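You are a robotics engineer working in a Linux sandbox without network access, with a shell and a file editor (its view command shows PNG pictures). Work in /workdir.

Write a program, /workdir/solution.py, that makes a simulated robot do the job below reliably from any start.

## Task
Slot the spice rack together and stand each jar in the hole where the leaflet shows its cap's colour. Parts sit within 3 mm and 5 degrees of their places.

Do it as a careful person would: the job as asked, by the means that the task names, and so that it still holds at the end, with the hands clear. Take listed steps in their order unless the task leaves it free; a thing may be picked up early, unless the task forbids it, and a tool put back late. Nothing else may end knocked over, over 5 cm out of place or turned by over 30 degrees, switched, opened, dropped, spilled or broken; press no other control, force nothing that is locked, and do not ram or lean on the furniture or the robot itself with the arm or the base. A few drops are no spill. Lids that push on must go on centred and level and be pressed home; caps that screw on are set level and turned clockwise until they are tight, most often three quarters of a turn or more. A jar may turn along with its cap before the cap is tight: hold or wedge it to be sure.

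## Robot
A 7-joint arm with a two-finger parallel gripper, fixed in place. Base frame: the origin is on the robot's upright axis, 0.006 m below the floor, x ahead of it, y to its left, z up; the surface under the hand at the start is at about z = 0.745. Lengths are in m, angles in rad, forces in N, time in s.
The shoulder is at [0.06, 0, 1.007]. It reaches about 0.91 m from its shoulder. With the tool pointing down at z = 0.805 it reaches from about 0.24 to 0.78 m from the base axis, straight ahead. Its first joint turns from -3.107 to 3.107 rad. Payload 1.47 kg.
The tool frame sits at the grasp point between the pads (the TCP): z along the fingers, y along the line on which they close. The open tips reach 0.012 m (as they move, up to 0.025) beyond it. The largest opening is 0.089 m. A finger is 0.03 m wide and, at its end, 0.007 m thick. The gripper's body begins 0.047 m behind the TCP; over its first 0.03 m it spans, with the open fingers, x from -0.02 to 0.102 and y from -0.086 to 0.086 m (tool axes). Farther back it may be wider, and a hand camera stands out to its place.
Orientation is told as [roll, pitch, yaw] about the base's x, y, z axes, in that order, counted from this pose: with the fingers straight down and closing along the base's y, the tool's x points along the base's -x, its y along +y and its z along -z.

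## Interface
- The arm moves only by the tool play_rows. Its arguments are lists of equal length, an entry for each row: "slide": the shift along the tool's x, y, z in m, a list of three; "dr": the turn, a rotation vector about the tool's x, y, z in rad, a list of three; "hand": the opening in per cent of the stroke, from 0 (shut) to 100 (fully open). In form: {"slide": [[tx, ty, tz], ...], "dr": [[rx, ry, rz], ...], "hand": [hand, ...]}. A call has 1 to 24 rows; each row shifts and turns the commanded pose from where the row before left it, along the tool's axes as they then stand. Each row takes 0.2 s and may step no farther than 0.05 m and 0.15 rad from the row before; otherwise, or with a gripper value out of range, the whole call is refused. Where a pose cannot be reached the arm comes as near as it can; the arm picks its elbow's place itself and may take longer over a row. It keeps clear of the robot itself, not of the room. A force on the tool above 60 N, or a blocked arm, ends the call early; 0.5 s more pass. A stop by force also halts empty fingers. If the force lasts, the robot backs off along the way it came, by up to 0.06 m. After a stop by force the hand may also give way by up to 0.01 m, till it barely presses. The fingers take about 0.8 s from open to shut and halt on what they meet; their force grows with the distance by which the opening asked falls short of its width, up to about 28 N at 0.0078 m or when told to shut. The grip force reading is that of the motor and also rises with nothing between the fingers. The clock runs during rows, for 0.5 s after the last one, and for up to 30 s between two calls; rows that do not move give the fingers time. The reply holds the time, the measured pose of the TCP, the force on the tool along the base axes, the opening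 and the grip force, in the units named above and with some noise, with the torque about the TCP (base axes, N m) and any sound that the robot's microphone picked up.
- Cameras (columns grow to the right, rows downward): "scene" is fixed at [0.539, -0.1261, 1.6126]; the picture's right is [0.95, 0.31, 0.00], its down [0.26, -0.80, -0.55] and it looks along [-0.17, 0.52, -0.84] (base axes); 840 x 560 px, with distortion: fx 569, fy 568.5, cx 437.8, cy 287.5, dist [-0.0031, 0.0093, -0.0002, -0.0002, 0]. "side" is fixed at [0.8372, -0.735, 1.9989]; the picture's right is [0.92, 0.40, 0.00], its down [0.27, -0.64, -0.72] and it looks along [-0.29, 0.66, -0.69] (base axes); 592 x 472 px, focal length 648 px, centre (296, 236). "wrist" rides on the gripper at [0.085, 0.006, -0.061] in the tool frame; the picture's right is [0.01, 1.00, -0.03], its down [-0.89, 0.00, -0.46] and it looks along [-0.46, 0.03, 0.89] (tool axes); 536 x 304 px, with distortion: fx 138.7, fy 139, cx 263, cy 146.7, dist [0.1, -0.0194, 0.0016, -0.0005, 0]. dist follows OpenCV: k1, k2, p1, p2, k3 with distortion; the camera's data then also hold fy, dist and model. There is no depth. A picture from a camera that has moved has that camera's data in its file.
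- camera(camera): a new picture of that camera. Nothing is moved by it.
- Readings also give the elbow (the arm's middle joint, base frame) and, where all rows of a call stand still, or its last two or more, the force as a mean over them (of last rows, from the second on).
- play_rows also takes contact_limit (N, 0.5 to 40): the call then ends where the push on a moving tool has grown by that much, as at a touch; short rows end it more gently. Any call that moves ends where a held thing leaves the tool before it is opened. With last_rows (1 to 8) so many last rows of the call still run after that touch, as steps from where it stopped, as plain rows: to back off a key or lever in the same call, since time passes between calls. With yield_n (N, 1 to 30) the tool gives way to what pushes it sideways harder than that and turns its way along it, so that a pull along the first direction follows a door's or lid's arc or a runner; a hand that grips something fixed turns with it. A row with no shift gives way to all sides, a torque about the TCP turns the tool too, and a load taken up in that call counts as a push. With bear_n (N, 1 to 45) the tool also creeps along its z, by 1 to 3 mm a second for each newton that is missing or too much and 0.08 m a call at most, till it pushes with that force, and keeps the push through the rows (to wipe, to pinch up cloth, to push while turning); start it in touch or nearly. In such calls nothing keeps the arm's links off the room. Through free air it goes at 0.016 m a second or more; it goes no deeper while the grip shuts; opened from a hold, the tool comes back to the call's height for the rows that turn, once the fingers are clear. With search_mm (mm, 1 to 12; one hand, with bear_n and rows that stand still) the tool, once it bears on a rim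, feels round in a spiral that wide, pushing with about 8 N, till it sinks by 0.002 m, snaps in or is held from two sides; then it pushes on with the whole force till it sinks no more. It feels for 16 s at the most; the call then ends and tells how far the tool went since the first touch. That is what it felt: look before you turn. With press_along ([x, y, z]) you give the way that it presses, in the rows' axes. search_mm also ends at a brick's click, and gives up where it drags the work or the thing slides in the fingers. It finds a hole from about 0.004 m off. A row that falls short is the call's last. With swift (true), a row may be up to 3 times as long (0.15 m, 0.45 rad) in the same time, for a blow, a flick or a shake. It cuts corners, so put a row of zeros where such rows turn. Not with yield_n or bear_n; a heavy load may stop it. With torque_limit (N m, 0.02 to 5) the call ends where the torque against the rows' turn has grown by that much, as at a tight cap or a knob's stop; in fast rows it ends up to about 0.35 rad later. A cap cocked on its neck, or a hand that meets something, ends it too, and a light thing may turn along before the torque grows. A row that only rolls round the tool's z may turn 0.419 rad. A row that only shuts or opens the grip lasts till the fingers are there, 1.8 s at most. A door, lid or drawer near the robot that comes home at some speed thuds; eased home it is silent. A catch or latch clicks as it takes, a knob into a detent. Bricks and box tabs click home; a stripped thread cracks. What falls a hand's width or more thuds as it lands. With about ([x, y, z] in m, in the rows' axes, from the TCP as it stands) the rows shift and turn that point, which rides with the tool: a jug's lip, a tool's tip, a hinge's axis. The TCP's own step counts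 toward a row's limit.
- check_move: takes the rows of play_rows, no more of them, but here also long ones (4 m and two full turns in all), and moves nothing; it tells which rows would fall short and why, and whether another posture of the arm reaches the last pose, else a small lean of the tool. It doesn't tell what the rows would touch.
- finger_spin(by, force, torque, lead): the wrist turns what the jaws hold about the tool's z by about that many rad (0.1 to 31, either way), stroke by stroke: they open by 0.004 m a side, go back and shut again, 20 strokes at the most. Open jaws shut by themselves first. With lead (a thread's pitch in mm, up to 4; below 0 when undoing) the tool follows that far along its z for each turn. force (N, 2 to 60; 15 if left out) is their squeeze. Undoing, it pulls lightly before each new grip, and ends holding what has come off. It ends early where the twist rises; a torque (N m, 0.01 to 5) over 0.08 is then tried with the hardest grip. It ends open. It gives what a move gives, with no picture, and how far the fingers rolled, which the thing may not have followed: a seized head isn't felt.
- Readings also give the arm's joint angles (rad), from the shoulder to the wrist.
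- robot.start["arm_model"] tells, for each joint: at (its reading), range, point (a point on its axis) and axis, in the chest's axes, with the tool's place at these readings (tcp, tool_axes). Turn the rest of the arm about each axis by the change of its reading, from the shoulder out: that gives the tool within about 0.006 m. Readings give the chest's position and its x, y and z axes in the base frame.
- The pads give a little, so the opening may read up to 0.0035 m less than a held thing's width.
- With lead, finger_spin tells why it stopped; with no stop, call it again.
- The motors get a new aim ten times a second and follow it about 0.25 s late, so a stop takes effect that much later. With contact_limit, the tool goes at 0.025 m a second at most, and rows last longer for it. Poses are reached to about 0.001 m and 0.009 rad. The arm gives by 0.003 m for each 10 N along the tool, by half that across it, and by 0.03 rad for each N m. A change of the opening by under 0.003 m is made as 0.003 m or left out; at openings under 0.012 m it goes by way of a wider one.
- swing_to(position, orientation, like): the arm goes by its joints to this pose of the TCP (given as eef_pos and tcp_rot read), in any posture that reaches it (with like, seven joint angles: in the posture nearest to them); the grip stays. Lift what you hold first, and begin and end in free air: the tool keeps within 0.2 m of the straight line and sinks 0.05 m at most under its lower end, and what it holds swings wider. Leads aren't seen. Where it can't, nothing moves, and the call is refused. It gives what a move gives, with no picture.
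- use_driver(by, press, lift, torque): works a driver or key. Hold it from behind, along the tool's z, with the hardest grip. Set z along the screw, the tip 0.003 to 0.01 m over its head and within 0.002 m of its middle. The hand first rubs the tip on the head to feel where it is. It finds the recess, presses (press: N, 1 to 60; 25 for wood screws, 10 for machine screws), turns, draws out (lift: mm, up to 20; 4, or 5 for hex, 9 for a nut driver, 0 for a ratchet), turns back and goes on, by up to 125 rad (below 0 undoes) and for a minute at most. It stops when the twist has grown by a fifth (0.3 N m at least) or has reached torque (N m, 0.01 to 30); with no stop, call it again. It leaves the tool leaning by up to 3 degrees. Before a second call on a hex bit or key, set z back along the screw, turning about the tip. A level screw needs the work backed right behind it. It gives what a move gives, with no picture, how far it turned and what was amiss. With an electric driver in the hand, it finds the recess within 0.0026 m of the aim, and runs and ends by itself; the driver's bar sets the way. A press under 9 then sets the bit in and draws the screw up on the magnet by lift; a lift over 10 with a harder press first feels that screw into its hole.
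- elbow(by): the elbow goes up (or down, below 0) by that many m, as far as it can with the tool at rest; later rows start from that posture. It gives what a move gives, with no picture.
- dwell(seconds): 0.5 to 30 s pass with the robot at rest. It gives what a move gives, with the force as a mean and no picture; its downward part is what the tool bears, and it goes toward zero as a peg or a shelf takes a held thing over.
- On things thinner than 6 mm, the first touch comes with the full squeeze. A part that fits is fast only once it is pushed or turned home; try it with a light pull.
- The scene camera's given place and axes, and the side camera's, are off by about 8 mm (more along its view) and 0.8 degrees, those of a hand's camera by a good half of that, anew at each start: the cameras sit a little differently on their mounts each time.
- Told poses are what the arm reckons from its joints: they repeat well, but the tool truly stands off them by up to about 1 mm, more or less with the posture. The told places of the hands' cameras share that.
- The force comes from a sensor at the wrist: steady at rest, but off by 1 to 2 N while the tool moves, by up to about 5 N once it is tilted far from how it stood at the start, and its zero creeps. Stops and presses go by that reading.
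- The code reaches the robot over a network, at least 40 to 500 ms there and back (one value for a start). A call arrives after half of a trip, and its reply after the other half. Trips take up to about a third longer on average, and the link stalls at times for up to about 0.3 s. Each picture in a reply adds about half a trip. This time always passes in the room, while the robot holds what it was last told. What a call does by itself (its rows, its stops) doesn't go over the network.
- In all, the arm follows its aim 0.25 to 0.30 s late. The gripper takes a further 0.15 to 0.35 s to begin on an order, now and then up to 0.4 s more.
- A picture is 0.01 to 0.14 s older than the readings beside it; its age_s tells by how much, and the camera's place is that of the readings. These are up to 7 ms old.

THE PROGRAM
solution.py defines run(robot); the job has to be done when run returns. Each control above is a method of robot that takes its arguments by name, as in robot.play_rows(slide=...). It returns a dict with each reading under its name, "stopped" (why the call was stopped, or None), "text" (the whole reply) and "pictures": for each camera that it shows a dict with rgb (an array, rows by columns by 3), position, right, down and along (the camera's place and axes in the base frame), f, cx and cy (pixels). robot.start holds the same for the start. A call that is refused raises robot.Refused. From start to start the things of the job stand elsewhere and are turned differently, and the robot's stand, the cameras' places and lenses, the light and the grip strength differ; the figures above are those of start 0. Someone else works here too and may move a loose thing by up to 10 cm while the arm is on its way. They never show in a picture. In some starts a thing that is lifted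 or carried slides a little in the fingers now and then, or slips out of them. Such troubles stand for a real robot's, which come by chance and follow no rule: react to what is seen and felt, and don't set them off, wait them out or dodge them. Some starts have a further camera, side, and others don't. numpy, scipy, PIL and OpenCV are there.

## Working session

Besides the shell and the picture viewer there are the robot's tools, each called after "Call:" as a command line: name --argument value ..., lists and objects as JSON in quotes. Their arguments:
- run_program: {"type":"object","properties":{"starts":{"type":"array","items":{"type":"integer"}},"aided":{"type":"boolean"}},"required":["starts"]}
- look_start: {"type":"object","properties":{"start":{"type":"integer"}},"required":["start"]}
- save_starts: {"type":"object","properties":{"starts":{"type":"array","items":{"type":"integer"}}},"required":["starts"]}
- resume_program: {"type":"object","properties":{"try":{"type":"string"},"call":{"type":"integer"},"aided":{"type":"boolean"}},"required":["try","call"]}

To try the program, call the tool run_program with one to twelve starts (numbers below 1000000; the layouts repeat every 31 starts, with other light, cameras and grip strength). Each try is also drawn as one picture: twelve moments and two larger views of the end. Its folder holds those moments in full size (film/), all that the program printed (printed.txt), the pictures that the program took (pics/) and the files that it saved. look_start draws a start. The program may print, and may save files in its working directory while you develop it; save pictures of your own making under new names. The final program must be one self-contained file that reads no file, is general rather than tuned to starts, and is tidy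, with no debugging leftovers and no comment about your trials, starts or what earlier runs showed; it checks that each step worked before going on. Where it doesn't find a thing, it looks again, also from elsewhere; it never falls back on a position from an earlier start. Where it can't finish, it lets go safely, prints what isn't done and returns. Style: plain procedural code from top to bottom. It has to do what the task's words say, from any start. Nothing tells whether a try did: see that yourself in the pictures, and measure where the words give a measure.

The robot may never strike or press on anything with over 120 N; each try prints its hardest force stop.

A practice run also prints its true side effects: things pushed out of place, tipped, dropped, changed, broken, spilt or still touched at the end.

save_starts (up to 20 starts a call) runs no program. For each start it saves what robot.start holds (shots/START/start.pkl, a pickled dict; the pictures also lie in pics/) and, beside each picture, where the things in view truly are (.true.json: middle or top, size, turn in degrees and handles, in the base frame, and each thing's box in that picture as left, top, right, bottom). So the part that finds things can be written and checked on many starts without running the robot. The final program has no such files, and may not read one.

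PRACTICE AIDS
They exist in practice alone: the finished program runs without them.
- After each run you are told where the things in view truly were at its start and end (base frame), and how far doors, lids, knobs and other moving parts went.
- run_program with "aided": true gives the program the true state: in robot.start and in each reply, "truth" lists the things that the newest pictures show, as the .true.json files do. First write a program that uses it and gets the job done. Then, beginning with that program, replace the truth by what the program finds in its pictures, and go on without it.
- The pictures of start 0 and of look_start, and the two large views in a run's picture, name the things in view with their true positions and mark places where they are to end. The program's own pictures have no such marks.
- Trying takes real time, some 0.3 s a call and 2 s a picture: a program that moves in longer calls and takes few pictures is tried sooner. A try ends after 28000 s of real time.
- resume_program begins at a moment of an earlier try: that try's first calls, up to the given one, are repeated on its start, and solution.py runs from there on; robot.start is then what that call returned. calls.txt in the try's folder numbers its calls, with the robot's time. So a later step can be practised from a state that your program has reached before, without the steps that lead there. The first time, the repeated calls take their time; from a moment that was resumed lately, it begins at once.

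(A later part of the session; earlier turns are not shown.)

```bash
cd /workdir && cat src/d_motion.py
```

```text
# ---------------------------------------------------------------- moving the arm

AIM_SLACK = np.array([0.6 * MM] * 3 + [0.3 * DEG] * 3)

# A wall cabinet hangs over the back of the table: its underside above the table, and how far its front lies behind
# the rack's foot at the least, and behind the leaflet.
CABINET_HEIGHT = 0.55
CABINET_BEHIND = {"foot": 0.1, "leaflet": -0.14}


def facing(heading, pitch=0.0):
    """Tool axes with the fingers down and the camera's side to a heading; the pitch leans the fingers that way."""
    return turn(heading * UP) @ FACE_DOWN @ turn([0, pitch, 0])


def to_polar(pose):
    """A tool pose as azimuth, radius and height about the shoulder, heading against that azimuth, and lean."""
    axes, out = pose[:3, :3] @ FACE_DOWN, pose[:3, 3] - SHOULDER
    heading = np.arctan2(axes[1, 0] - axes[0, 1], axes[0, 0] + axes[1, 1])
    return np.r_[bearing(out), np.hypot(out[0], out[1]), pose[2, 3], wrap(heading - bearing(out)),
                 rotvec(turn(-heading * UP) @ axes)]


def from_polar(azimuth, radius, height, heading, *lean):
    place = np.r_[SHOULDER[:2] + radius * np.array([np.cos(azimuth), np.sin(azimuth)]), height]
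    return frame(place, turn((azimuth + heading) * UP) @ turn(lean or (0, 0, 0)) @ FACE_DOWN)


def arc(start, end):
    """Poses from one to another round the shoulder, which keeps the wrist within its range."""
    a, b = to_polar(start), to_polar(end)
    way = b - a
    length = np.linalg.norm([way[0] * max(a[1], b[1]), way[1], way[2]])
    angle = abs(way[0] + way[3]) + np.linalg.norm(way[4:])
    return [from_polar(*polar) for polar in np.linspace(a, b, 2 + int(max(length / 0.034, angle / 0.135)))[1:]]


def straight(start, end, stride=0.03):
    """Poses from one to another along a straight line."""
    swing, shift = rotvec(end @ inverse(start)), end[:3, 3] - start[:3, 3]
    shares = np.linspace(0, 1, 2 + int(max(np.linalg.norm(shift), 0.25 * np.linalg.norm(swing)) / stride))[1:]
    return [frame(start[:3, 3] + share * shift, turn(share * swing) @ start[:3, :3]) for share in shares]


def note_reply(w, reply, aim):
    """Keep the readings and the commanded pose, and notice a load that is gone."""
    w["now"], tool = reply, tool_pose(reply)
    ahead = np.clip(np.r_[aim[:3, 3] - tool[:3, 3], rotvec(aim @ inverse(tool))], -AIM_SLACK, AIM_SLACK)
    w["aim"] = frame(tool[:3, 3] + ahead[:3], turn(ahead[3:]) @ tool[:3, :3])
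    load = w["held"]
    if load is not None:
        load["pose"], w["spot"] = tool @ w["grip"], tool[:3, 3]
        if reply["gripper_width"] < w["opening"] + 1.5 * MM or "left the tool" in (reply["stopped"] or ""):
            load["pose"], w["held"], w["opening"] = None, None, load["opening"]
            raise RuntimeError(f"the {load['name']} has slipped out of the fingers")


def play(w, poses, **options):
    """Run the tool through poses and let it settle. Gives False if the robot stopped on the way."""
    poses = poses + poses[-1:] * 2
    for first in range(0, len(poses), 24):
        rows = poses[first:first + 24]
        steps = [inverse(a) @ b for a, b in zip([w["aim"]] + rows, rows)]
        reply = w["robot"].play_rows(slide=[step[:3, 3].tolist() for step in steps],
                                     dr=[rotvec(step).tolist() for step in steps],
                                     hand=[100 * float(w["opening"] / WIDEST)] * len(rows), **options)
        note_reply(w, reply, rows[-1])
        if reply["stopped"] or apart(w["aim"], rows[-1]) > 0.01:
            return False
    return True


def move(w, poses):
    """Run the tool through poses in free air; if it is stopped, it backs off along the way that it came."""
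    poses = [w["aim"]] + [pose for a, b in zip([w["aim"]] + poses, poses) for pose in straight(a, b, 0.036)]
    if not play(w, poses[1:]):
        why = w["now"]["stopped"] or "out of reach"
        reached = np.argmin([apart(pose, w["aim"]) for pose in poses])
        play(w, straight(w["aim"], poses[max(reached - 1, 0)]))
        raise RuntimeError(f"the arm did not get where it was sent ({why})")


def creep(w, goal, push):
    """Go slowly towards a pose. Gives False if something pushes back with that many newtons first."""
    return play(w, straight(w["aim"], goal, 0.004), contact_limit=push)


def rise(w, height):
    move(w, [eased(w, pose) for pose in straight(w["aim"], shifted(w["aim"], height * UP), 0.015)])


def set_jaws(w, opening):
    w["opening"] = min(opening, WIDEST)
    play(w, [w["aim"]])


def obstacles(w, but=None):
    return [thing for thing in w["things"] + [w["leaflet"]]
            if thing["pose"] is not None and thing is not w["held"] and thing is not but]


def room(w, things, points, radii=0.0):
    """The least distance of points, or of balls round them, from things; no more than 5 cm is told."""
    low, high = points.min(0), points.max(0)
    gaps = [0.05]
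    for thing in things:
        place, size = thing["pose"][:3, 3], np.abs(thing["pose"][:3, :3]) @ SHAPES[thing["kind"]]["half"] * w["mm"]
        if np.all(np.abs(np.clip(place, low, high) - place) < size + np.max(radii) + 0.05):
            gaps.append(np.min(distance_to(w, thing, points) - radii))
    return min(gaps)


def mind_cabinet(w, kind, pose):
    """Set the wall cabinet's lower front edge by where the foot or the leaflet is seen."""
    along = pose[:3, 0] * np.copysign(1, cross(pose[:3, 0], pose[:3, 3])[2])
    level = frame(np.r_[pose[:2, 3], w["table"]], turn(bearing(along) * UP))
    w["cabinet"] = level @ frame([0, CABINET_BEHIND[kind], CABINET_HEIGHT])


def headroom(w, tool):
    """How far the arm stays under the wall cabinet, or under a steep slope in front of it, at a tool pose."""
    centres, radii = arm_balls(tool, posture(tool)[0])
    x, y, z = inward(w["cabinet"], centres).T
    return np.min(1.5 * np.maximum(-y - 0.1 * np.abs(x) - radii, 0) - z - radii)


def links_clear(w, things, tool):
    """Whether the arm's links keep well clear of the table, the cabinet and things at a tool pose."""
    centres, radii = arm_balls(tool, posture(tool)[0])
    lowest = (centres[:, 2] - radii)[np.hypot(*(centres - SHOULDER).T[:2]) > 0.15]
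    return room(w, things, centres, radii) > 0.005 and np.all(lowest > w["table"] + 0.02) and headroom(w, tool) >= 0


def at_ease(tool):
    """Whether the arm takes a tool pose away from its limits and from a straight wrist, not leaning to its mast."""
    _, stretch, bend, twist = posture(tool)
    azimuth, _, _, heading = to_polar(tool)[:4]
    leftmost = MAST_AZIMUTH - (0.15 if stretch > 0.55 else 0.35)  # a bent arm's elbow may stand farther aside
    return (0.19 < stretch < FULL_STRETCH and bend > 0.15 and abs(heading + wrap(twist - heading)) < 2.97
            and bearing(outward(tool, -HAND_LENGTH * UP) - SHOULDER) < max(leftmost, azimuth + 0.05))


def eased(w, tool):
    """A tool pose in free air, drawn in, leant or lowered until the arm gets there with its wrist bent and free."""
    for count in range(100):
        _, stretch, bend, _ = posture(tool)
        inwards = unit((SHOULDER - tool[:3, 3]) * [1, 1, 0])
        lean = 1.5 * DEG * cross(UP, inwards)
        if stretch > FULL_STRETCH + 0.002:
            tool = shifted(tool, 0.003 * inwards)
        elif bend < 0.12:
            tool = turned(tool, -lean, tool[:3, 3])
        elif headroom(w, tool) >= 0:
            break
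        elif count < 14 and bend > 0.3:
            tool = turned(tool, lean, tool[:3, 3])
        else:
            tool = shifted(tool, -0.003 * UP)
    return tool


def over_jars(w):
    """A height that clears a jar wherever it may have been put."""
    return w["table"] + (TRAY + JAR_HEIGHT) * w["mm"] + 0.015


def travel(w, goal):
    """Go to a tool pose in free air: up, across at the least height that clears everything, and down.

    Where there is room, a load goes high enough to clear things even if it slides down in the fingers.
    """
    things, start, hand = obstacles(w), w["aim"], hand_points(w["now"]["gripper_width"], 0.012)
    load = hand[:0] if w["held"] is None else outward(w["grip"], surface_points(w, w["held"]["kind"]))
    for sag, height in itertools.product((0.025, 0), max(start[2, 3], goal[2, 3]) + np.arange(0, 0.3, 0.01)):
        first, last = [shifted(pose, (height - pose[2, 3]) * UP) for pose in (start, goal)]
        across = [first] + arc(first, last)
        for pose in across:
            pose = eased(w, pose)
            body = np.vstack([outward(pose, hand), outward(pose, load) - sag * UP])
            if body[:, 2].min() < over_jars(w) or room(w, things, body) < 0.018 or not links_clear(w, things, pose):
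                break
        else:
            move(w, [eased(w, pose) for pose in straight(start, first) + across + [last] + straight(last, goal)])
            if abs(w["now"]["joint angles"][2]) > 0.6:
                trace("elbow", w["now"]["joint angles"])
                note_reply(w, w["robot"].elbow(by=0.1), w["aim"])
            trace("nosag") if not sag else 0
            return
    raise RuntimeError("there is no free way for the arm")


def stand_back(w):
    """Go to a pose that leaves the table in view, and unwind the arm's joints there."""
    azimuth = to_polar(w["aim"])[0]
    try:
        travel(w, from_polar(azimuth, 0.33, 1.08, 0))
    finally:
        if w["aim"][2, 3] > w["table"] + 0.25 and np.abs(w["now"]["joint angles"][2::2]).max() > 0.5:
            with contextlib.suppress(w["robot"].Refused):
                reply = w["robot"].swing_to(position=w["now"]["eef_pos"], orientation=w["now"]["tcp_rot"],
                                            like=[azimuth, -0.5, 0, 2.2, 0, 1.4, 0])
                note_reply(w, reply, tool_pose(reply))


# ---------------------------------------------------------------- looking

ROUND_THE_FOOT = [(2.3, 0, 0.24), (1.5, 0.45, 0.26), (1.2, -0.1, 0.23), (0, 0.3, 0.26),
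                  (0, -0.1, 0.23), (-1.2, -0.1, 0.23), (-1.5, 0.45, 0.26), (-2.3, 0, 0.24)]
OVER_THE_TABLE = [(0.27, -0.1, 0), (0.25, 0.08, 0), (0, -0.14, 0), (-0.28, -0.06, 0)]
ROUND_THE_TABLE = [(-0.3, -0.2, 0), (-0.25, 0.15, 0), (0.08, 0.2, 0), (0.33, 0.2, 0), (0.33, -0.2, 0), (0, -0.25, 0)]


def look(w, cameras=CAMERAS):
    return [make_shot(w, name, w["robot"].camera(camera=name)["pictures"][name]) for name in cameras]


def look_at(w, point, heading, pitch, height, cameras=("wrist",)):
    """Take pictures with the hand's camera aimed at a point from a height, or from as near there as the arm gets."""
    axes = facing(bearing(point - SHOULDER) + heading, pitch)
    sight = axes @ w["sight"]
    polar = to_polar(frame(point + sight * height / sight[2] - axes @ CAMERA_IN_TOOL, axes))
    polar[1] = max(polar[1], 0.33)
    hand = hand_points(WIDEST, 0.012)
    for back in np.arange(0, polar[1] - 0.325, 0.01):
        tool = from_polar(*polar + [0, -back, 0.3 * back, 0, 0, 0, 0])
        if (posture(tool)[1] < FULL_STRETCH - 0.01 and headroom(w, tool) > 0
                and room(w, obstacles(w), outward(tool, hand)) > 0.025):
            break
    if w["held"] is None:
        w["opening"] = WIDEST
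    travel(w, tool)
    return look(w, cameras)


def find_foot(w):
    """Find the rack's foot roughly, first from the fixed camera, then from the hand's."""
    shot = make_shot(w, "scene", w["robot"].start["pictures"]["scene"])
    w["middle"] = view_middle(w, shot)
    for heading in (None, 0.0, 1.2, -1.2):
        if heading is None:
            stand_back(w)
        for shot in look(w, ["scene"]) if heading is None else look_at(w, w["middle"], heading, 0.3, 0.42, CAMERAS):
            spot = spot_foot(w, shot)
            if spot:
                w["middle"] = spot[0][:3, 3]
                mind_cabinet(w, "foot", spot[0])
                return
    raise RuntimeError("the rack's foot is not to be seen")


def flat_spots(w, height):
    """Level places at a height over the middles of the flat boards, the most central first."""
    boards = [thing["pose"] for thing in obstacles(w) if thing["kind"] in FLAT_BOARDS]
    spots = [pose @ frame(np.array([x, 0, height]) * w["mm"]) for pose in boards for x in (0, -50, 50)]
    return sorted(spots, key=lambda spot: sum(apart(spot, other) for other in boards))


def take_stock(w, shots, span, sweeps):
    """Find all loose things anew, fit the cameras to them and read the leaflet. Gives whether nothing is missing."""
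    for thing in loose(w):
        thing["pose"] = None
    search(w, shots, loose(w), w["middle"], span, sweeps)
    fit(w, shots, [([thing], RESTING) for thing in obstacles(w, w["leaflet"])], (2, 1.5, 1, 1), CAMERAS, True)
    w["table"] = w["foot"]["pose"][2, 3] - FOOT_HEIGHT / 2 * w["mm"]
    w["order"] = read_leaflet(w, shots) or w["order"]
    if w["order"]:
        mind_cabinet(w, "leaflet", w["leaflet"]["pose"])
    trace("survey", w["order"], [thing["name"] for thing in w["things"] if thing["pose"] is None], w["mm"])
    return w["order"] is not None and all(thing["pose"] is not None for thing in w["things"])


def survey(w):
    """Look at the table from all round: fit the cameras, find all things and read the leaflet."""
    for thing in w["things"]:
        thing["pose"] = None
    find_foot(w)
    shots = look(w, ["scene"])
    for heading, pitch, height in ROUND_THE_FOOT:
        shots += look_at(w, w["middle"], heading, pitch, height)
    if not calibrate(w, shots):
        raise RuntimeError("the pictures of the rack's foot do not agree")
    for point in outward(w["foot"]["pose"], OVER_THE_TABLE):
        shots += look_at(w, point, 0, 0.25, 0.32)
    take_stock(w, shots, 0.45, QUICK)
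    if not take_stock(w, shots, 0.45, THOROUGH):
        for point in outward(w["foot"]["pose"], ROUND_THE_TABLE):
            shots += look_at(w, point, 0, 0.25, 0.32)
        take_stock(w, shots, 0.55, LENIENT)
    if w["order"] is None:
        raise RuntimeError("the leaflet's plan cannot be read")
    w["beds"] = flat_spots(w, -BOARD / 2 - BATTEN)


def rack(w):
    """The foot and the boards that have been slotted into it."""
    return [thing for thing in w["things"] if thing["home"] is not None and thing["kind"] != "jar"]


def racked_jars(w):
    return [thing for thing in w["things"] if thing["home"] is not None and thing["kind"] == "jar"]


def loose(w):
    return [thing for thing in w["things"] if thing["home"] is None and thing is not w["held"]]


def refit(w, shots, things, stiffness, guesses=(), reaches=(6, 4, 2, 1), demand=0.9):
    """Fit a rigid group anew, from where it is and from further guesses of its first thing's pose.

    Gives False, and leaves the group as it was, if the pictures do not bear it out.
    """
    before = [thing["pose"] for thing in things]
    best, best_poses = demand, before
    for guess in [before[0], *guesses]:
        for thing, pose in zip(things, before):
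            thing["pose"] = guess @ inverse(before[0]) @ pose
        fit(w, shots, [(things, stiffness)], reaches)
        found = np.average([merit(w, shots, thing) / ENOUGH[thing["kind"]] for thing in things],
                           weights=[thing["shown"] + 1 for thing in things])
        trace("refit", things[0]["name"], round(found, 2), [thing["shown"] for thing in things], np.round((inverse(before[0]) @ things[0]["pose"])[:3, 3] / MM, 1), np.round(rotvec(inverse(before[0]) @ things[0]["pose"]) / DEG, 1)) if guess is before[0] or found > best + 0.07 + 20 / (1 + things[0]["shown"]) else 0
        doubt = 0 if guess is before[0] else 0.07 + 20 / (1 + sum(thing["shown"] for thing in things))
        if found - doubt > best:
            best, best_poses = found - doubt, [thing["pose"] for thing in things]
    for thing, pose in zip(things, best_poses):
        thing["pose"] = frame(pose[:3, 3], turn(rotvec(pose)))
    return best_poses is not before


def leanings(w, thing):
    """The poses to which a board that stands on edge may lean in a slot."""
    pose = thing["pose"]
    if thing["kind"] not in UPRIGHTS or has_fallen(thing):
        return []
    pivot = np.r_[pose[:2, 3], height_range(w, thing["kind"], pose)[0]]
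    return [turned(pose, lean * DEG * cross(UP, pose[:3, 2]), pivot) for lean in (-4, 4)]


def is_gone(w, shots, thing):
    """Whether pictures that show a thing's place plainly do not show the thing there."""
    pose = thing["pose"]
    fit(w, shots, [([thing], leeway([0.3] * 3, [0.1] * 3))], (2, 1.5))
    found, thing["pose"] = merit(w, shots, thing), pose
    trace("gone?", thing["name"], round(found, 2), thing["shown"]) if found < 0.3 and thing["shown"] > 40 else 0
    return thing["shown"] > 50 and thing["support"] < 0.6 and found < 0.4 * ENOUGH[thing["kind"]]


def follow_rack(w, shots):
    """Measure where the rack now stands; the jars in it go along. Gives False if it is not seen."""
    foot, before = w["foot"], w["foot"]["pose"]
    if not refit(w, shots, rack(w), LEVEL) or foot["support"] < 0.65:
        poses = likely_poses(w, shots, foot, FLAT, before[:3, 3], 0.13)[:6]
        guesses = [pose @ twin for pose in poses for twin in (np.eye(4), HALF_TURN)]
        if not refit(w, shots, rack(w), LEVEL, guesses, demand=0.9 - 0.025 * len(racked_jars(w))):  # jars shade it
            return False
    for jar in racked_jars(w):
        jar["pose"] = foot["pose"] @ inverse(before) @ jar["pose"]
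    return True


def look_round(w):
    """Look at the last place of work from several sides, and farther round until every loose thing is found."""
    stand_back(w)
    shots = look(w, ["scene"])
    spot = np.r_[w["spot"][:2], w["table"]]
    tours = [[(spot, heading, pitch, 0.3) for heading, pitch in [(-1.5, 0), (0, 0.1), (0, 0.5), (1.5, 0)]],
             [(point, 0, 0.25, 0.34) for point in outward(w["foot"]["pose"], OVER_THE_TABLE)],
             [(point, 0, 0.25, 0.3) for point in outward(w["foot"]["pose"], ROUND_THE_TABLE)]]
    for tour, scope in zip(tours, [(spot, 0.2, THOROUGH), (w["middle"], 0.5, THOROUGH), (w["middle"], 0.5, LENIENT)]):
        for view in tour:
            shots += look_at(w, *view)
        follow_rack(w, shots)
        for thing in loose(w):
            if thing["pose"] is not None:
                refit(w, shots, [thing], RESTING, leanings(w, thing))
                if thing["shown"] > 60 and merit(w, shots, thing) < 0.85 * PLAIN[thing["kind"]]:
                    thing["pose"] = None
        search(w, shots, [thing for thing in loose(w) if thing["pose"] is None], *scope)
        if all(thing["pose"] is not None for thing in loose(w)):
            return
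```

```bash
cd /workdir && cat src/a_shapes.py
```

```text
"""Slot the spice rack together and stand each jar in the hole where the leaflet shows its cap's colour.

The parts are found by fitting their outlines to pictures from the hand's camera and the fixed one. Each part is
gripped, measured in the fingers, felt into its place with a light touch, and checked there before the next.
"""

import contextlib
import itertools

import cv2
import numpy as np
from scipy import ndimage
from scipy.optimize import linear_sum_assignment
from scipy.spatial.transform import Rotation

MM = 0.001
DEG = np.pi / 180
UP = np.array([0.0, 0.0, 1.0])


# ---------------------------------------------------------------- frames

def turn(vector):
    """Rotation matrix of a rotation vector."""
    return cv2.Rodrigues(np.asarray(vector, float))[0]


def rotvec(matrix):
    return Rotation.from_matrix(matrix[:3, :3]).as_rotvec()


def frame(place=(0, 0, 0), axes=np.eye(3)):
    pose = np.eye(4)
    pose[:3, :3] = axes
    pose[:3, 3] = place
    return pose


def inverse(pose):
    return frame(-pose[:3, :3].T @ pose[:3, 3], pose[:3, :3].T)


def outward(pose, points):
    """Points given in a frame, told in its parent frame."""
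    return np.asarray(points) @ pose[:3, :3].T + pose[:3, 3]


def inward(pose, points):
    """Points given in the parent frame, told in the frame."""
    return (np.asarray(points) - pose[:3, 3]) @ pose[:3, :3]


def shifted(pose, by):
    return frame(pose[:3, 3] + by, pose[:3, :3])


def turned(pose, vector, about):
    """The pose after a turn about a point; both are given in its parent frame."""
    rotation = turn(vector)
    return frame(about + rotation @ (pose[:3, 3] - about), rotation @ pose[:3, :3])


def unit(vectors):
    return vectors / (np.linalg.norm(vectors, axis=-1, keepdims=True) + 1e-12)


def cross(a, b):
    return np.array([a[1] * b[2] - a[2] * b[1], a[2] * b[0] - a[0] * b[2], a[0] * b[1] - a[1] * b[0]])


def wrap(angle):
    return (angle + np.pi) % (2 * np.pi) - np.pi


def bearing(vector):
    return np.arctan2(vector[1], vector[0])


def apart(pose, other):
    return np.linalg.norm(pose[:3, 3] - other[:3, 3])


# ---------------------------------------------------------------- shapes
# Every thing is a flat outline (its x and y) with a thickness (its z). Measures are
# nominal millimetres; the true size of the kit is measured as one common scale.

FLAT = np.eye(3)
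ON_EDGE = turn([np.pi / 2, 0, 0])
ON_END = ON_EDGE @ turn(np.pi / 2 * UP)
FACE_DOWN = turn([np.pi, 0, 0])
HALF_TURN = frame(axes=turn(np.pi * UP))

BOARD = 6.0
FOOT_HEIGHT = 18.0
SLOT_DEPTH = 11.7
SIDE_X = 121.85
RISER_Y = 15.9
RISER_LENGTH = 220.0
RISER_HEIGHT = 61.4
ROW_Y = 35.9
HOLE_PITCH = 45.0
FRONT_SHOULDER = 39.8
SHELF_SHOULDER = 61.5
BACK_SHOULDER = 91.8
SIDE_HEIGHT = 106.8
TAB = 15.0
JAR_RADIUS = 18.7
JAR_HEIGHT = 85.2
CAP_RADIUS = 18.2
CAP_HEIGHT = 18.3
TRAY = 8.0
BATTEN = 8.0
HOLES = [(i * HOLE_PITCH, y) for y in (ROW_Y, -ROW_Y) for i in range(-2, 3)]

# The leaflet leans back on a stand. Its plan shows the rack from above, with a dot for each cap.
LEANING = turn([60 * DEG, 0, 0])
PLAN_HEIGHT = 45.0
PLAN_SCALE = 0.49
PLAN_TO_MIDDLE = np.array([-100.0, 105.0, 0.0])
DOTS = np.array(HOLES) * PLAN_SCALE


def oblong(x, y, length, width):
    return np.array([[-1, -1], [1, -1], [1, 1], [-1, 1]]) * [length / 2, width / 2] + [x, y]


def circle(x, y, radius):
    angles = np.arange(32) * np.pi / 16
    return np.c_[x + radius * np.cos(angles), y + radius * np.sin(angles)]


def side_outline():
    marks = [60, ROW_Y + 20, ROW_Y + 10, ROW_Y - 10, ROW_Y - 20, 9, 10 - ROW_Y, -10 - ROW_Y, -60]
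    heights = [SHELF_SHOULDER, BACK_SHOULDER, SIDE_HEIGHT, BACK_SHOULDER, SHELF_SHOULDER,
               FRONT_SHOULDER, FRONT_SHOULDER + TAB, FRONT_SHOULDER]
    corners = [(-60, 0), (60, 0)] + [(x, height) for i, height in enumerate(heights) for x in marks[i:i + 2]]
    return np.array(corners, float) - [0, SIDE_HEIGHT / 2]


def make_shape(outline, holes, thickness):
    """Points along the rims with their outward normals, and a map of the distance to the outline."""
    rim, normals = [], []
    for loop in [outline] + [hole[::-1] for hole in holes]:
        for a, b in zip(loop, np.roll(loop, -1, 0)):
            count = max(1, int(np.linalg.norm(b - a) / 4))
            rim += [a + (b - a) * (i + 0.5) / count for i in range(count)]
            normals += [unit(np.array([b[1] - a[1], a[0] - b[0]]))] * count
    half = np.r_[np.abs(outline).max(0), thickness / 2]
    corner = half[:2] + 30
    solid = np.zeros((int(corner[1] * 8), int(corner[0] * 8)), np.uint8)
    for loop, value in [(outline, 1)] + [(hole, 0) for hole in holes]:
        cv2.fillPoly(solid, [np.round((loop + corner) * 4).astype(np.int32)], value)
    field = (ndimage.distance_transform_edt(1 - solid) - ndimage.distance_transform_edt(solid)) / 4
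    inner = np.argwhere(field[::24, ::24] < -2)[:, ::-1] * 6.0 - corner
    return dict(rim=np.array(rim), normals=np.array(normals), half=half, corner=corner,
                field=field.astype(np.float32), inner=inner)


UPRIGHTS = ("side", "riser")
FLAT_BOARDS = ("shelf", "holder")
SHAPES = {
    "foot": make_shape(oblong(0, 0, 270, 140), [oblong(-SIDE_X, 0, 7, 121), oblong(SIDE_X, 0, 7, 121),
                                                oblong(0, RISER_Y, 221, 7)], FOOT_HEIGHT),
    "side": make_shape(side_outline(), [], BOARD),
    "riser": make_shape(oblong(0, 0, RISER_LENGTH, RISER_HEIGHT), [], BOARD),
    "shelf": make_shape(oblong(0, 0, 270, 54), [oblong(-SIDE_X, 0, 7, 41), oblong(SIDE_X, 0, 7, 41)], BOARD),
    "holder": make_shape(oblong(0, 0, 270, 54), [oblong(-SIDE_X, 0, 7, 21), oblong(SIDE_X, 0, 7, 21)]
                         + [circle(i * HOLE_PITCH, 0, 20) for i in range(-2, 3)], BOARD),
    "jar": make_shape(circle(0, 0, JAR_RADIUS), [], JAR_HEIGHT),
    "plan": make_shape(oblong(0, 0, 270, 140) * PLAN_SCALE, [circle(*dot, 18 * PLAN_SCALE) for dot in DOTS], 0.1),
    "leaflet": make_shape(oblong(0, 0, 460, 330), [], 4),
}


def shape_distance(shape, points):
    """Signed distance of points from a shape, both in the shape's own millimetres."""
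    cells = (points[..., :2] + shape["corner"]) * 4
    near = np.clip(cells, 0, np.array(shape["field"].shape[::-1]) - 1)
    index = (near + 0.5).astype(int)
    across = shape["field"][index[..., 1], index[..., 0]] + np.linalg.norm(cells - near, axis=-1) / 4
    along = np.abs(points[..., 2]) - shape["half"][2]
    return np.hypot(np.maximum(across, 0), np.maximum(along, 0)) + np.minimum(np.maximum(across, along), 0)


def distance_to(w, thing, points):
    """Signed distance in metres of points in the base frame from a thing."""
    return shape_distance(SHAPES[thing["kind"]], inward(thing["pose"], points) / w["mm"]) * w["mm"]


def surface_points(w, kind):
    """Points all over a thing's skin, in metres in its own frame."""
    shape = SHAPES[kind]
    half = shape["half"][2]
    layers = [(shape["rim"], z) for z in np.linspace(-half, half, 2 + int(half / 6))]
    layers += [(shape["inner"][::3], z) for z in (-half, half)]
    return np.vstack([np.c_[points, np.full(len(points), z)] for points, z in layers]) * w["mm"]


def height_range(w, kind, pose):
    heights = outward(pose, surface_points(w, kind))[:, 2]
    return heights.min(), heights.max()


# ---------------------------------------------------------------- the robot's body

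SHOULDER = np.array([0.06, 0.0, 1.007])
UPPER_ARM = 0.2977
FOREARM = 0.3512
FOREARM_CRANK = 12.75 * DEG
WRIST_OFFSET = 0.076
HAND_LENGTH = 0.247
FULL_STRETCH = UPPER_ARM + FOREARM - 0.006
MAST_AZIMUTH = 2.15  # that far round to the left, the arm meets the mast on the robot's base
WIDEST = 0.089
PAD_DEPTH = 0.014
CAMERA_IN_TOOL = np.array([0.089, 0.0, -0.063])


def tool_pose(reading):
    axes = Rotation.from_euler("xyz", reading["tcp_rot"]).as_matrix() @ np.diag([-1.0, 1.0, -1.0])
    return frame(reading["eef_pos"], axes)


def tip_reach(opening):
    """How far the fingertips stand beyond the TCP at an opening."""
    return np.sqrt(0.055 ** 2 - (opening / 2 - 0.009) ** 2) - 0.030


def hand_boxes(opening):
    """The gripper with its linkage and camera as boxes: (pose in the tool frame, half sizes)."""
    pivot = np.array([35.0, -91.0])
    joint = np.array([opening / MM / 2 + 26, tip_reach(opening) / MM - 61])
    along = unit(joint - pivot)
    elbow = pivot + 48 * along + 18 * np.array([along[1], -along[0]])
    links = [(joint + [-22.5, 61], joint + [-22.5, 21], 15.5, 3.5),
             (joint + [-16, 53], joint + [-16, 19], 8, 3),
             (joint + [-17, 17], joint + [14, -14], 8, 6),
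             (joint + [-15, 15] + 5 * along, [20, -76], 14, 6),
             (elbow, pivot, 6.5, 6.5)]
    boxes = [([0, 0, -65], [0, 0, 0], [22, 48, 18]),
             ([0, 0, -120], [0, 0, 0], [35, 49, 37]),
             ([-46, 0, -100], [0, 0, 0], [12, 17, 21]),
             ([96, 0, -73], [0, -0.53, 0], [15, 17, 16]),
             ([60, 0, -105], [0, 1.0, 0], [6, 9, 34])]
    for a, b, width, thickness in links:
        for way in (-1, 1):
            start, end = np.r_[0, way * a[0], a[1]], np.r_[0, way * b[0], b[1]]
            lean = np.arctan2(start[1] - end[1], end[2] - start[2])
            boxes.append(((start + end) / 2, [lean, 0, 0], [width, thickness, np.linalg.norm(end - start) / 2]))
    return [(frame(np.array(middle) * MM, turn(lean)), np.array(half) * MM) for middle, lean, half in boxes]


def hand_points(opening, spacing=0.007):
    """Points all over the gripper's skin, in the tool frame."""
    clouds = []
    for pose, half in hand_boxes(opening):
        step = spacing * (2 if pose[2, 3] < -0.09 else 1)
        lines = [np.linspace(-1, 1, 2 + int(2 * h / step)) for h in half]
        grid = np.stack(np.meshgrid(*lines), -1).reshape(-1, 3)
        clouds.append(outward(pose, grid[np.abs(grid).max(1) == 1] * half))
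    return np.vstack(clouds)


def forearm(tool, elbow, wrist):
    """From a guess of the wrist's place: a better one, the forearm's own axis, and the elbow's axis."""
    hinge = unit(cross(wrist - elbow, SHOULDER - elbow))
    along = turn(FOREARM_CRANK * hinge) @ unit(wrist - elbow)
    return outward(tool, -HAND_LENGTH * UP - WRIST_OFFSET * unit(along @ tool[:3, :3] * [1, 1, 0])), along, hinge


def posture(tool):
    """How the arm stands for a tool pose with its elbow raised.

    Gives the elbow's place, the distance from shoulder to wrist, how far the wrist is bent
    down from the forearm's axis (as a sine), and the angle of the last joint.
    """
    wrist = outward(tool, -HAND_LENGTH * UP)
    for _ in range(4):
        stretch, way = np.linalg.norm(wrist - SHOULDER), unit(wrist - SHOULDER)
        ahead = np.clip((stretch ** 2 + UPPER_ARM ** 2 - FOREARM ** 2) / (2 * stretch * UPPER_ARM), -0.999, 0.999)
        elbow = SHOULDER + UPPER_ARM * (ahead * way + np.sqrt(1 - ahead ** 2) * unit(UP - way[2] * way))
        wrist, along, hinge = forearm(tool, elbow, wrist)
    return elbow, stretch, cross(hinge, along) @ tool[:3, 2], bearing(along @ tool[:3, :3])


def arm_balls(tool, elbow):
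    """Centres and radii of balls that cover the arm from its base to its flange."""
    top, flange = outward(tool, [-HAND_LENGTH * UP, -0.18 * UP])
    wrist, along, _ = forearm(tool, elbow, top)
    chain = [SHOULDER - 0.25 * UP, SHOULDER, elbow, wrist, top, flange]
    centres = np.vstack([np.linspace(a, b, 2 + int(np.linalg.norm(b - a) / 0.04)) for a, b in zip(chain, chain[1:])])
    radii = np.minimum(0.045 + 0.14 * np.linalg.norm(centres - flange, axis=1), 0.1)
    aside = unit(cross(tool[:3, 2], along))
    bulge = [wrist - back * along + out * aside for back, out in [(0, 0.06), (0.05, 0.06), (0.1, 0.05)]]
    return np.vstack([centres, bulge]), np.r_[radii, [0.05] * len(bulge)]
```

```bash
cd /workdir && cat src/b_vision.py
```

```text
# ---------------------------------------------------------------- pictures

def make_shot(w, name, picture):
    """A picture, balanced on the table's colour, with its camera's data and the robot's state."""
    left, _, right = np.linalg.svd(np.c_[picture["right"], picture["down"], picture["along"]])
    tool = tool_pose(w["now"])
    shot = dict(name=name, told=frame(picture["position"], left @ right), drift=np.eye(4),
                focal=np.array([picture["f"], picture.get("fy", picture["f"])]),
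                centre=np.array([picture["cx"], picture["cy"]]),
                dist=np.array(picture.get("dist", np.zeros(5)), float),
                image=np.asarray(picture["rgb"], np.float32) + 1,
                hand=[(tool @ pose, half) for pose, half in hand_boxes(w["now"]["gripper_width"])],
                arm=arm_balls(tool, np.array(w["now"]["elbow"])), load=None)
    if name == "wrist":
        del shot["hand"][3:5]
    if w["held"] is not None:
        shot["load"] = dict(kind=w["held"]["kind"], pose=tool @ w["grip"])
    spread = np.linspace(-0.3, 0.3, 41)
    colours = colours_at(w, shot, w["middle"] + np.array([[x, y, 0] for x in spread for y in spread]))
    if len(colours) < 100:
        colours = shot["image"][::8, ::8].reshape(-1, 3)
    pale = colours[colours.min(1) >= np.percentile(colours.min(1), 65)]
    shot["image"] /= np.median(pale, axis=0)
    return shot


def camera_pose(w, shot):
    return shot["told"] @ w["mount"][shot["name"]] @ shot["drift"]


def project(w, shot, points):
    """Pixels of points in the base frame; points that the lens cannot show land far outside."""
    local = inward(camera_pose(w, shot), points)
    depth = np.maximum(local[..., 2], 1e-4)
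    x, y = local[..., 0] / depth, local[..., 1] / depth
    k1, k2, p1, p2, k3 = shot["dist"]
    r2 = x * x + y * y
    gain = 1 + r2 * (k1 + r2 * (k2 + r2 * k3))
    pixels = np.stack([x * gain + 2 * p1 * x * y + p2 * (r2 + 2 * x * x),
                       y * gain + 2 * p2 * x * y + p1 * (r2 + 2 * y * y)], -1) * shot["focal"] + shot["centre"]
    pixels[(depth < 0.01) | (r2 > 6) | (1 + r2 * (3 * k1 + r2 * (5 * k2 + r2 * 7 * k3)) < 0.4)] = -1000
    return pixels


def sight_lines(w, shot, pixels):
    """Unit directions in the base frame along which the pixels look."""
    flat = ((np.asarray(pixels, float) - shot["centre"]) / shot["focal"])[:, None]
    flat = cv2.undistortPointsIter(flat, np.eye(3), shot["dist"], None, None, (3, 30, 1e-9))[:, 0]
    return unit(np.c_[flat, np.ones(len(flat))] @ camera_pose(w, shot)[:3, :3].T)


def in_picture(shot, pixels, margin=3):
    return np.all((pixels > margin) & (pixels < np.array(shot["image"].shape[1::-1]) - 1 - margin), -1)


def sample(image, pixels):
    """The image's values at a grid of pixels."""
    return cv2.remap(image, pixels.astype(np.float32), None, cv2.INTER_LINEAR, borderMode=cv2.BORDER_REPLICATE)


def colours_at(w, shot, points):
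    """Colours of those of the points that lie in the picture."""
    pixels = project(w, shot, points)
    cells = np.round(pixels[in_picture(shot, pixels)]).astype(int)
    return shot["image"][cells[:, 1], cells[:, 0]]


def box_crossing(starts, eye, half):
    """Between which shares of their way to the eye lines from the starts are inside a box."""
    way = eye - starts
    way[np.abs(way) < 1e-9] = 1e-9
    a, b = (-half - starts) / way, (half - starts) / way
    return np.maximum(np.minimum(a, b).max(-1), 0), np.minimum(np.maximum(a, b).min(-1), 1)


def behind_thing(w, thing, points, eye, margin):
    """Which points a thing, grown by a margin in millimetres, hides from the eye."""
    shape = SHAPES[thing["kind"]]
    starts, eye = inward(thing["pose"], points) / w["mm"], inward(thing["pose"], eye) / w["mm"]
    enter, leave = box_crossing(starts, eye, shape["half"] + margin)
    hidden = enter < leave
    if hidden.any():
        shares = np.linspace(enter[hidden], leave[hidden], 10)[1:-1, :, None]
        path = starts[hidden] + shares * (eye - starts[hidden])
        hidden[hidden.copy()] = (shape_distance(shape, path) < margin).any(0)
    return hidden


def behind_robot(w, shot, points):
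    """Which points the hand or the arm hides in a picture."""
    eye = camera_pose(w, shot)[:3, 3]
    hidden = np.zeros(len(points), bool)
    for pose, half in shot["hand"]:
        enter, leave = box_crossing(inward(pose, points), inward(pose, eye), half + 0.002)
        hidden |= enter < leave
    if shot["name"] != "wrist":
        centres, radii = shot["arm"]
        passing = np.sum((centres - eye) ** 2, 1) - (unit(points - eye) @ (centres - eye).T) ** 2
        hidden |= (passing < radii ** 2).any(1)
    return hidden


def in_sight(w, shot, thing, points):
    """Which of a thing's surface points a picture shows."""
    eye = camera_pose(w, shot)[:3, 3]
    seen = in_picture(shot, project(w, shot, points))
    points = points[seen]
    if len(points):
        hidden = behind_robot(w, shot, points) | behind_thing(w, thing, points, eye, -0.5)
        others = [t for t in w["things"] if t is not thing and t is not w["held"] and t["pose"] is not None]
        if shot["load"] is not None and thing is not w["held"]:
            others.append(shot["load"])
        for other in others:
            hidden |= behind_thing(w, other, points, eye, 1.0)
        seen[seen.copy()] = ~hidden
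    return seen


# ---------------------------------------------------------------- fitting shapes to edges

TO_EDGE_CHANNELS = np.array([[0.27, 0.27, 0.27], [0.9, 0.0, -0.9], [-0.7, 1.4, -0.7]], np.float32)
WOOD_TINT = {"foot": [1, 0, -1], "shelf": [1, 0, -1], "side": [0.3, 0.7, -1], "riser": [0.3, 0.7, -1],
             "holder": [0.3, 0.7, -1], "jar": [0, 0, 0], "plan": [0, 0, 0]}


def board_edges(shape, eye, pixel):
    """A board's edges as an eye sees them: points, tangents, outward ways, and whether the wood ends there."""
    rim, half = shape["rim"], shape["half"][2]
    normals = np.c_[shape["normals"], np.zeros(len(rim))]
    tangents = np.cross(UP, normals)
    face = np.copysign(1, eye[2])
    near, far = np.c_[rim, np.full(len(rim), face * half)], np.c_[rim, np.full(len(rim), -face * half)]
    sight = eye - near
    wall_shown = np.sum(normals * sight, 1) > 0
    wall_pixels = 2 * half * np.abs(unit(np.cross(sight, tangents))[:, 2]) / np.linalg.norm(sight, axis=1) / pixel
    far_hidden = shape_distance(shape, (far + (eye - far) * 2 * half / (abs(eye[2]) + half)) * [1, 1, 0]) < 0
    face_shown = abs(eye[2]) > half
    plain = ~wall_shown & face_shown
    thin = wall_shown & (wall_pixels < 1.3) & ~far_hidden
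    broad = wall_shown & ~thin
    sideways = np.tile(face * UP, (len(rim), 1))
    groups = [(near, normals, plain, 1), ((near + far) / 2, normals, thin, 1),
              (far, -sideways, broad, 1), (near, sideways, broad, 0 if face_shown else 1)]
    return [np.concatenate(column) for column in zip(*[
        (points[use], tangents[use], ways[use], np.full(use.sum(), ends)) for points, ways, use, ends in groups])]


def jar_edges(eye):
    """A jar's edges as an eye sees them, in the same form as a board's."""
    angles = bearing(eye) + np.arange(24) * np.pi / 12
    radial = np.c_[np.cos(angles), np.sin(angles), np.zeros(24)]
    front = radial @ eye > JAR_RADIUS + 0.3 * np.linalg.norm(eye)
    back = radial @ eye < JAR_RADIUS
    top = JAR_HEIGHT / 2
    rings = [(top, CAP_RADIUS, ~back | (eye[2] > top)), (top - CAP_HEIGHT, CAP_RADIUS, front),
             (-top, JAR_RADIUS, back if eye[2] < -top else front)]
    parts = [(radial[use] * radius + z * UP, np.cross(UP, radial[use]), radial[use]) for z, radius, use in rings]
    if front.any():
        heights = np.linspace(-top + 6, top - 4, 15)
        radii = np.where(heights > top - CAP_HEIGHT, CAP_RADIUS, JAR_RADIUS)
        for way in (-1, 1):
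            angle = bearing(eye) + way * np.arccos(JAR_RADIUS / np.hypot(eye[0], eye[1]))
            flank = np.tile([np.cos(angle), np.sin(angle), 0], (15, 1))
            parts.append((flank * radii[:, None] + heights[:, None] * UP, np.tile(UP, (15, 1)), flank))
    points, tangents, ways = [np.vstack(column) for column in zip(*parts)]
    return points, tangents, ways, np.zeros(len(points))


def visible_edges(w, shot, thing):
    """The edges of a thing that a picture should show, in the thing's own millimetres."""
    eye = inward(thing["pose"], camera_pose(w, shot)[:3, 3]) / w["mm"]
    if thing["kind"] == "jar":
        edges = jar_edges(eye)
    else:
        edges = board_edges(SHAPES[thing["kind"]], eye, 1 / shot["focal"][0])
    points = outward(thing["pose"], edges[0] * w["mm"])
    seen = in_sight(w, shot, thing, points) & (np.abs(np.sum(unit(eye - edges[0]) * edges[1], 1)) < 0.97)
    if thing["kind"] in UPRIGHTS and abs(thing["pose"][2, 2]) < 0.5:
        seen &= points[:, 2] > w["table"] + (FOOT_HEIGHT + 3) * w["mm"]  # rails and shade hide the lower edge
    return [column[seen] for column in edges]


def measure_edges(w, shot, thing, edges, reach):
    """Look across each expected edge for the real one.

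    Gives the points, how many pixels each moves per metre, the misses in pixels and the edges' strengths.
    """
    points = outward(thing["pose"], edges[0] * w["mm"])
    axes = thing["pose"][:3, :3]
    pixels = project(w, shot, points + np.vstack([np.zeros(3), np.eye(3) * 1e-5])[:, None])
    slopes = (pixels[1:] - pixels[0]) / 1e-5
    along = unit(np.einsum("knj,nk->nj", slopes, edges[1] @ axes.T))
    across = along[:, ::-1] * [1, -1]
    rates = np.einsum("knj,nj->nk", slopes, across)
    outwards = np.sign(np.sum(rates * (edges[2] @ axes.T), 1)) * edges[3]
    spans = np.clip(reach * np.linalg.norm(rates, axis=1), 1.5, 14)[:, None]
    steps = np.arange(-np.ceil(spans.max()) - 3, np.ceil(spans.max()) + 3.1, 0.5)
    line = pixels[0][:, None] + steps[:, None] * across[:, None]
    profile = sum(sample(shot["image"], line + side * along[:, None]) for side in (-1.2, 0, 1.2)) / 3
    change = 2 * ndimage.gaussian_filter1d(profile, 1.3, axis=1, order=1)
    strength = np.linalg.norm(change @ TO_EDGE_CHANNELS.T, axis=2)
    peak = (strength >= np.roll(strength, 1, 1)) & (strength > np.roll(strength, -1, 1)) & (np.abs(steps) <= spans)
    wrong_way = (change @ WOOD_TINT[thing["kind"]]) * outwards[:, None] > 0
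    worth = peak * strength * np.where(wrong_way, 0.15, 1)
    best = np.clip(np.argmax(np.sqrt(worth) * np.exp(-0.5 * (steps / spans) ** 2), 1), 1, len(steps) - 2)
    rows = np.arange(len(best))
    a, b, c = strength[rows, best - 1], strength[rows, best], strength[rows, best + 1]
    misses = steps[best] + np.clip(0.25 * (c - a) / np.maximum(2 * b - a - c, 1e-9), -0.5, 0.5)
    return points, rates, misses, np.clip(worth[rows, best] / 0.04 - 0.25, 0, 1)


def leeway(shift, swing, axes=np.eye(3)):
    """Stiffness of a pose against shifts (mm) along and swings (degrees) about given axes."""
    both = np.kron(np.eye(2), axes)
    return both @ np.diag(np.r_[np.array(shift) * MM, np.array(swing) * DEG] ** -2.0) @ both.T


RESTING = leeway([10, 10, 2], [0.02, 0.02, 8])
LEVEL = leeway([10, 10, 0.1], [0.02, 0.02, 8])
TUMBLED = leeway([10, 10, 10], [8, 8, 8])
MOUNT_LEEWAY = {"scene": leeway([8, 8, 14], [0.8] * 3), "wrist": leeway([4, 4, 8], [0.5] * 3)}
DRIFT_LEEWAY = {"scene": leeway([0.4] * 3, [0.01] * 3), "wrist": leeway([0.25] * 3, [0.04] * 3)}
EDGE_NOISE = 0.7
CAMERAS = ("wrist", "scene")


def fit(w, shots, groups, reaches=(5, 3, 1.5, 1), cameras=(), scale=False):
    """Move rigid groups of things, given as (things, leeway), until their edges meet those in the pictures.

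    The named cameras' mounts and the kit's scale are fitted along if asked. Each thing is given its
    "support" (the share of its expected edges that were found) and "shown" (how many were expected).
    """
    stiffness = [stiff for _, stiff in groups] + [DRIFT_LEEWAY[shot["name"]] for shot in shots]
    stiffness += [MOUNT_LEEWAY[name] for name in cameras]
    size = 6 * len(stiffness) + 1
    prior = np.zeros((size, size))
    for i, stiff in enumerate(stiffness):
        prior[6 * i:6 * i + 6, 6 * i:6 * i + 6] = stiff
    prior[-1, -1] = 1e3 if scale else 1e14
    begun = [np.eye(4)] * len(groups) + [shot["drift"] for shot in shots] + [w["mount"][name] for name in cameras]
    total = np.r_[np.ravel([(pose[:3, 3], rotvec(pose)) for pose in begun]), 0]
    for reach in reaches:
        blocks = edge_equations(w, shots, groups, cameras, reach * MM)
        step = np.zeros(size)
        for width in (1.0, 0.6, 0.4, 0.3):
            matrix, pull = prior.copy(), -prior @ total
            for _, columns, slopes, misses, strengths, spans in blocks:
                weights = strengths / (1 + ((misses - slopes @ step[columns]) / (width * spans)) ** 2) ** 2
                weighted = slopes.T * weights / EDGE_NOISE ** 2
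                matrix[np.ix_(columns, columns)] += weighted @ slopes
                pull[columns] += weighted @ misses
            step = np.linalg.solve(matrix, pull)
        total += step
        changes = list(step[:-1].reshape(-1, 6))
        for things, _ in groups:
            change, pivot = changes.pop(0), things[0]["pose"][:3, 3]
            for thing in things:
                thing["pose"] = shifted(turned(thing["pose"], change[3:], pivot), change[:3])
        for holder, key in [(shot, "drift") for shot in shots] + [(w["mount"], name) for name in cameras]:
            change = changes.pop(0)
            holder[key] = holder[key] @ frame(change[:3], turn(change[3:]))
        w["mm"] *= 1 + step[-1] * scale
    for thing in [thing for things, _ in groups for thing in things]:
        found = [strengths * (np.abs(misses - slopes @ step[columns]) < 0.45 * spans)
                 for owner, columns, slopes, misses, strengths, spans in blocks if owner is thing]
        thing["shown"] = sum(len(part) for part in found)
        thing["support"] = sum(part.sum() for part in found) / (thing["shown"] + 4)
    for shot in shots:
        shot["drift"] = np.eye(4)


def edge_equations(w, shots, groups, cameras, reach):
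    """For each thing in each picture: how its edges' misses depend on the unknowns of a fit."""
    blocks = []
    scale_column = 6 * (len(groups) + len(shots) + len(cameras))
    for s, shot in enumerate(shots):
        camera = camera_pose(w, shot)
        camera_slots = [len(groups) + s]
        if shot["name"] in cameras:
            camera_slots.append(len(groups) + len(shots) + cameras.index(shot["name"]))
        for g, (things, _) in enumerate(groups):
            columns = np.r_[np.ravel([6 * slot + np.arange(6) for slot in [g] + camera_slots]), scale_column]
            for thing in things:
                edges = visible_edges(w, shot, thing)
                if len(edges[0]) < 3:
                    continue
                points, rates, misses, strengths = measure_edges(w, shot, thing, edges, reach)
                by_thing = np.c_[rates, np.cross(points - things[0]["pose"][:3, 3], rates)]
                by_camera = -np.c_[rates @ camera[:3, :3], np.cross(points - camera[:3, 3], rates) @ camera[:3, :3]]
                by_scale = np.sum(rates * (points - thing["pose"][:3, 3]), 1)
                slopes = np.column_stack([by_thing] + [by_camera] * len(camera_slots) + [by_scale])
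                spans = np.clip(reach * np.linalg.norm(rates, axis=1), 2.2, 14)
                blocks.append((thing, columns, slopes, misses, strengths, spans))
    return blocks
```

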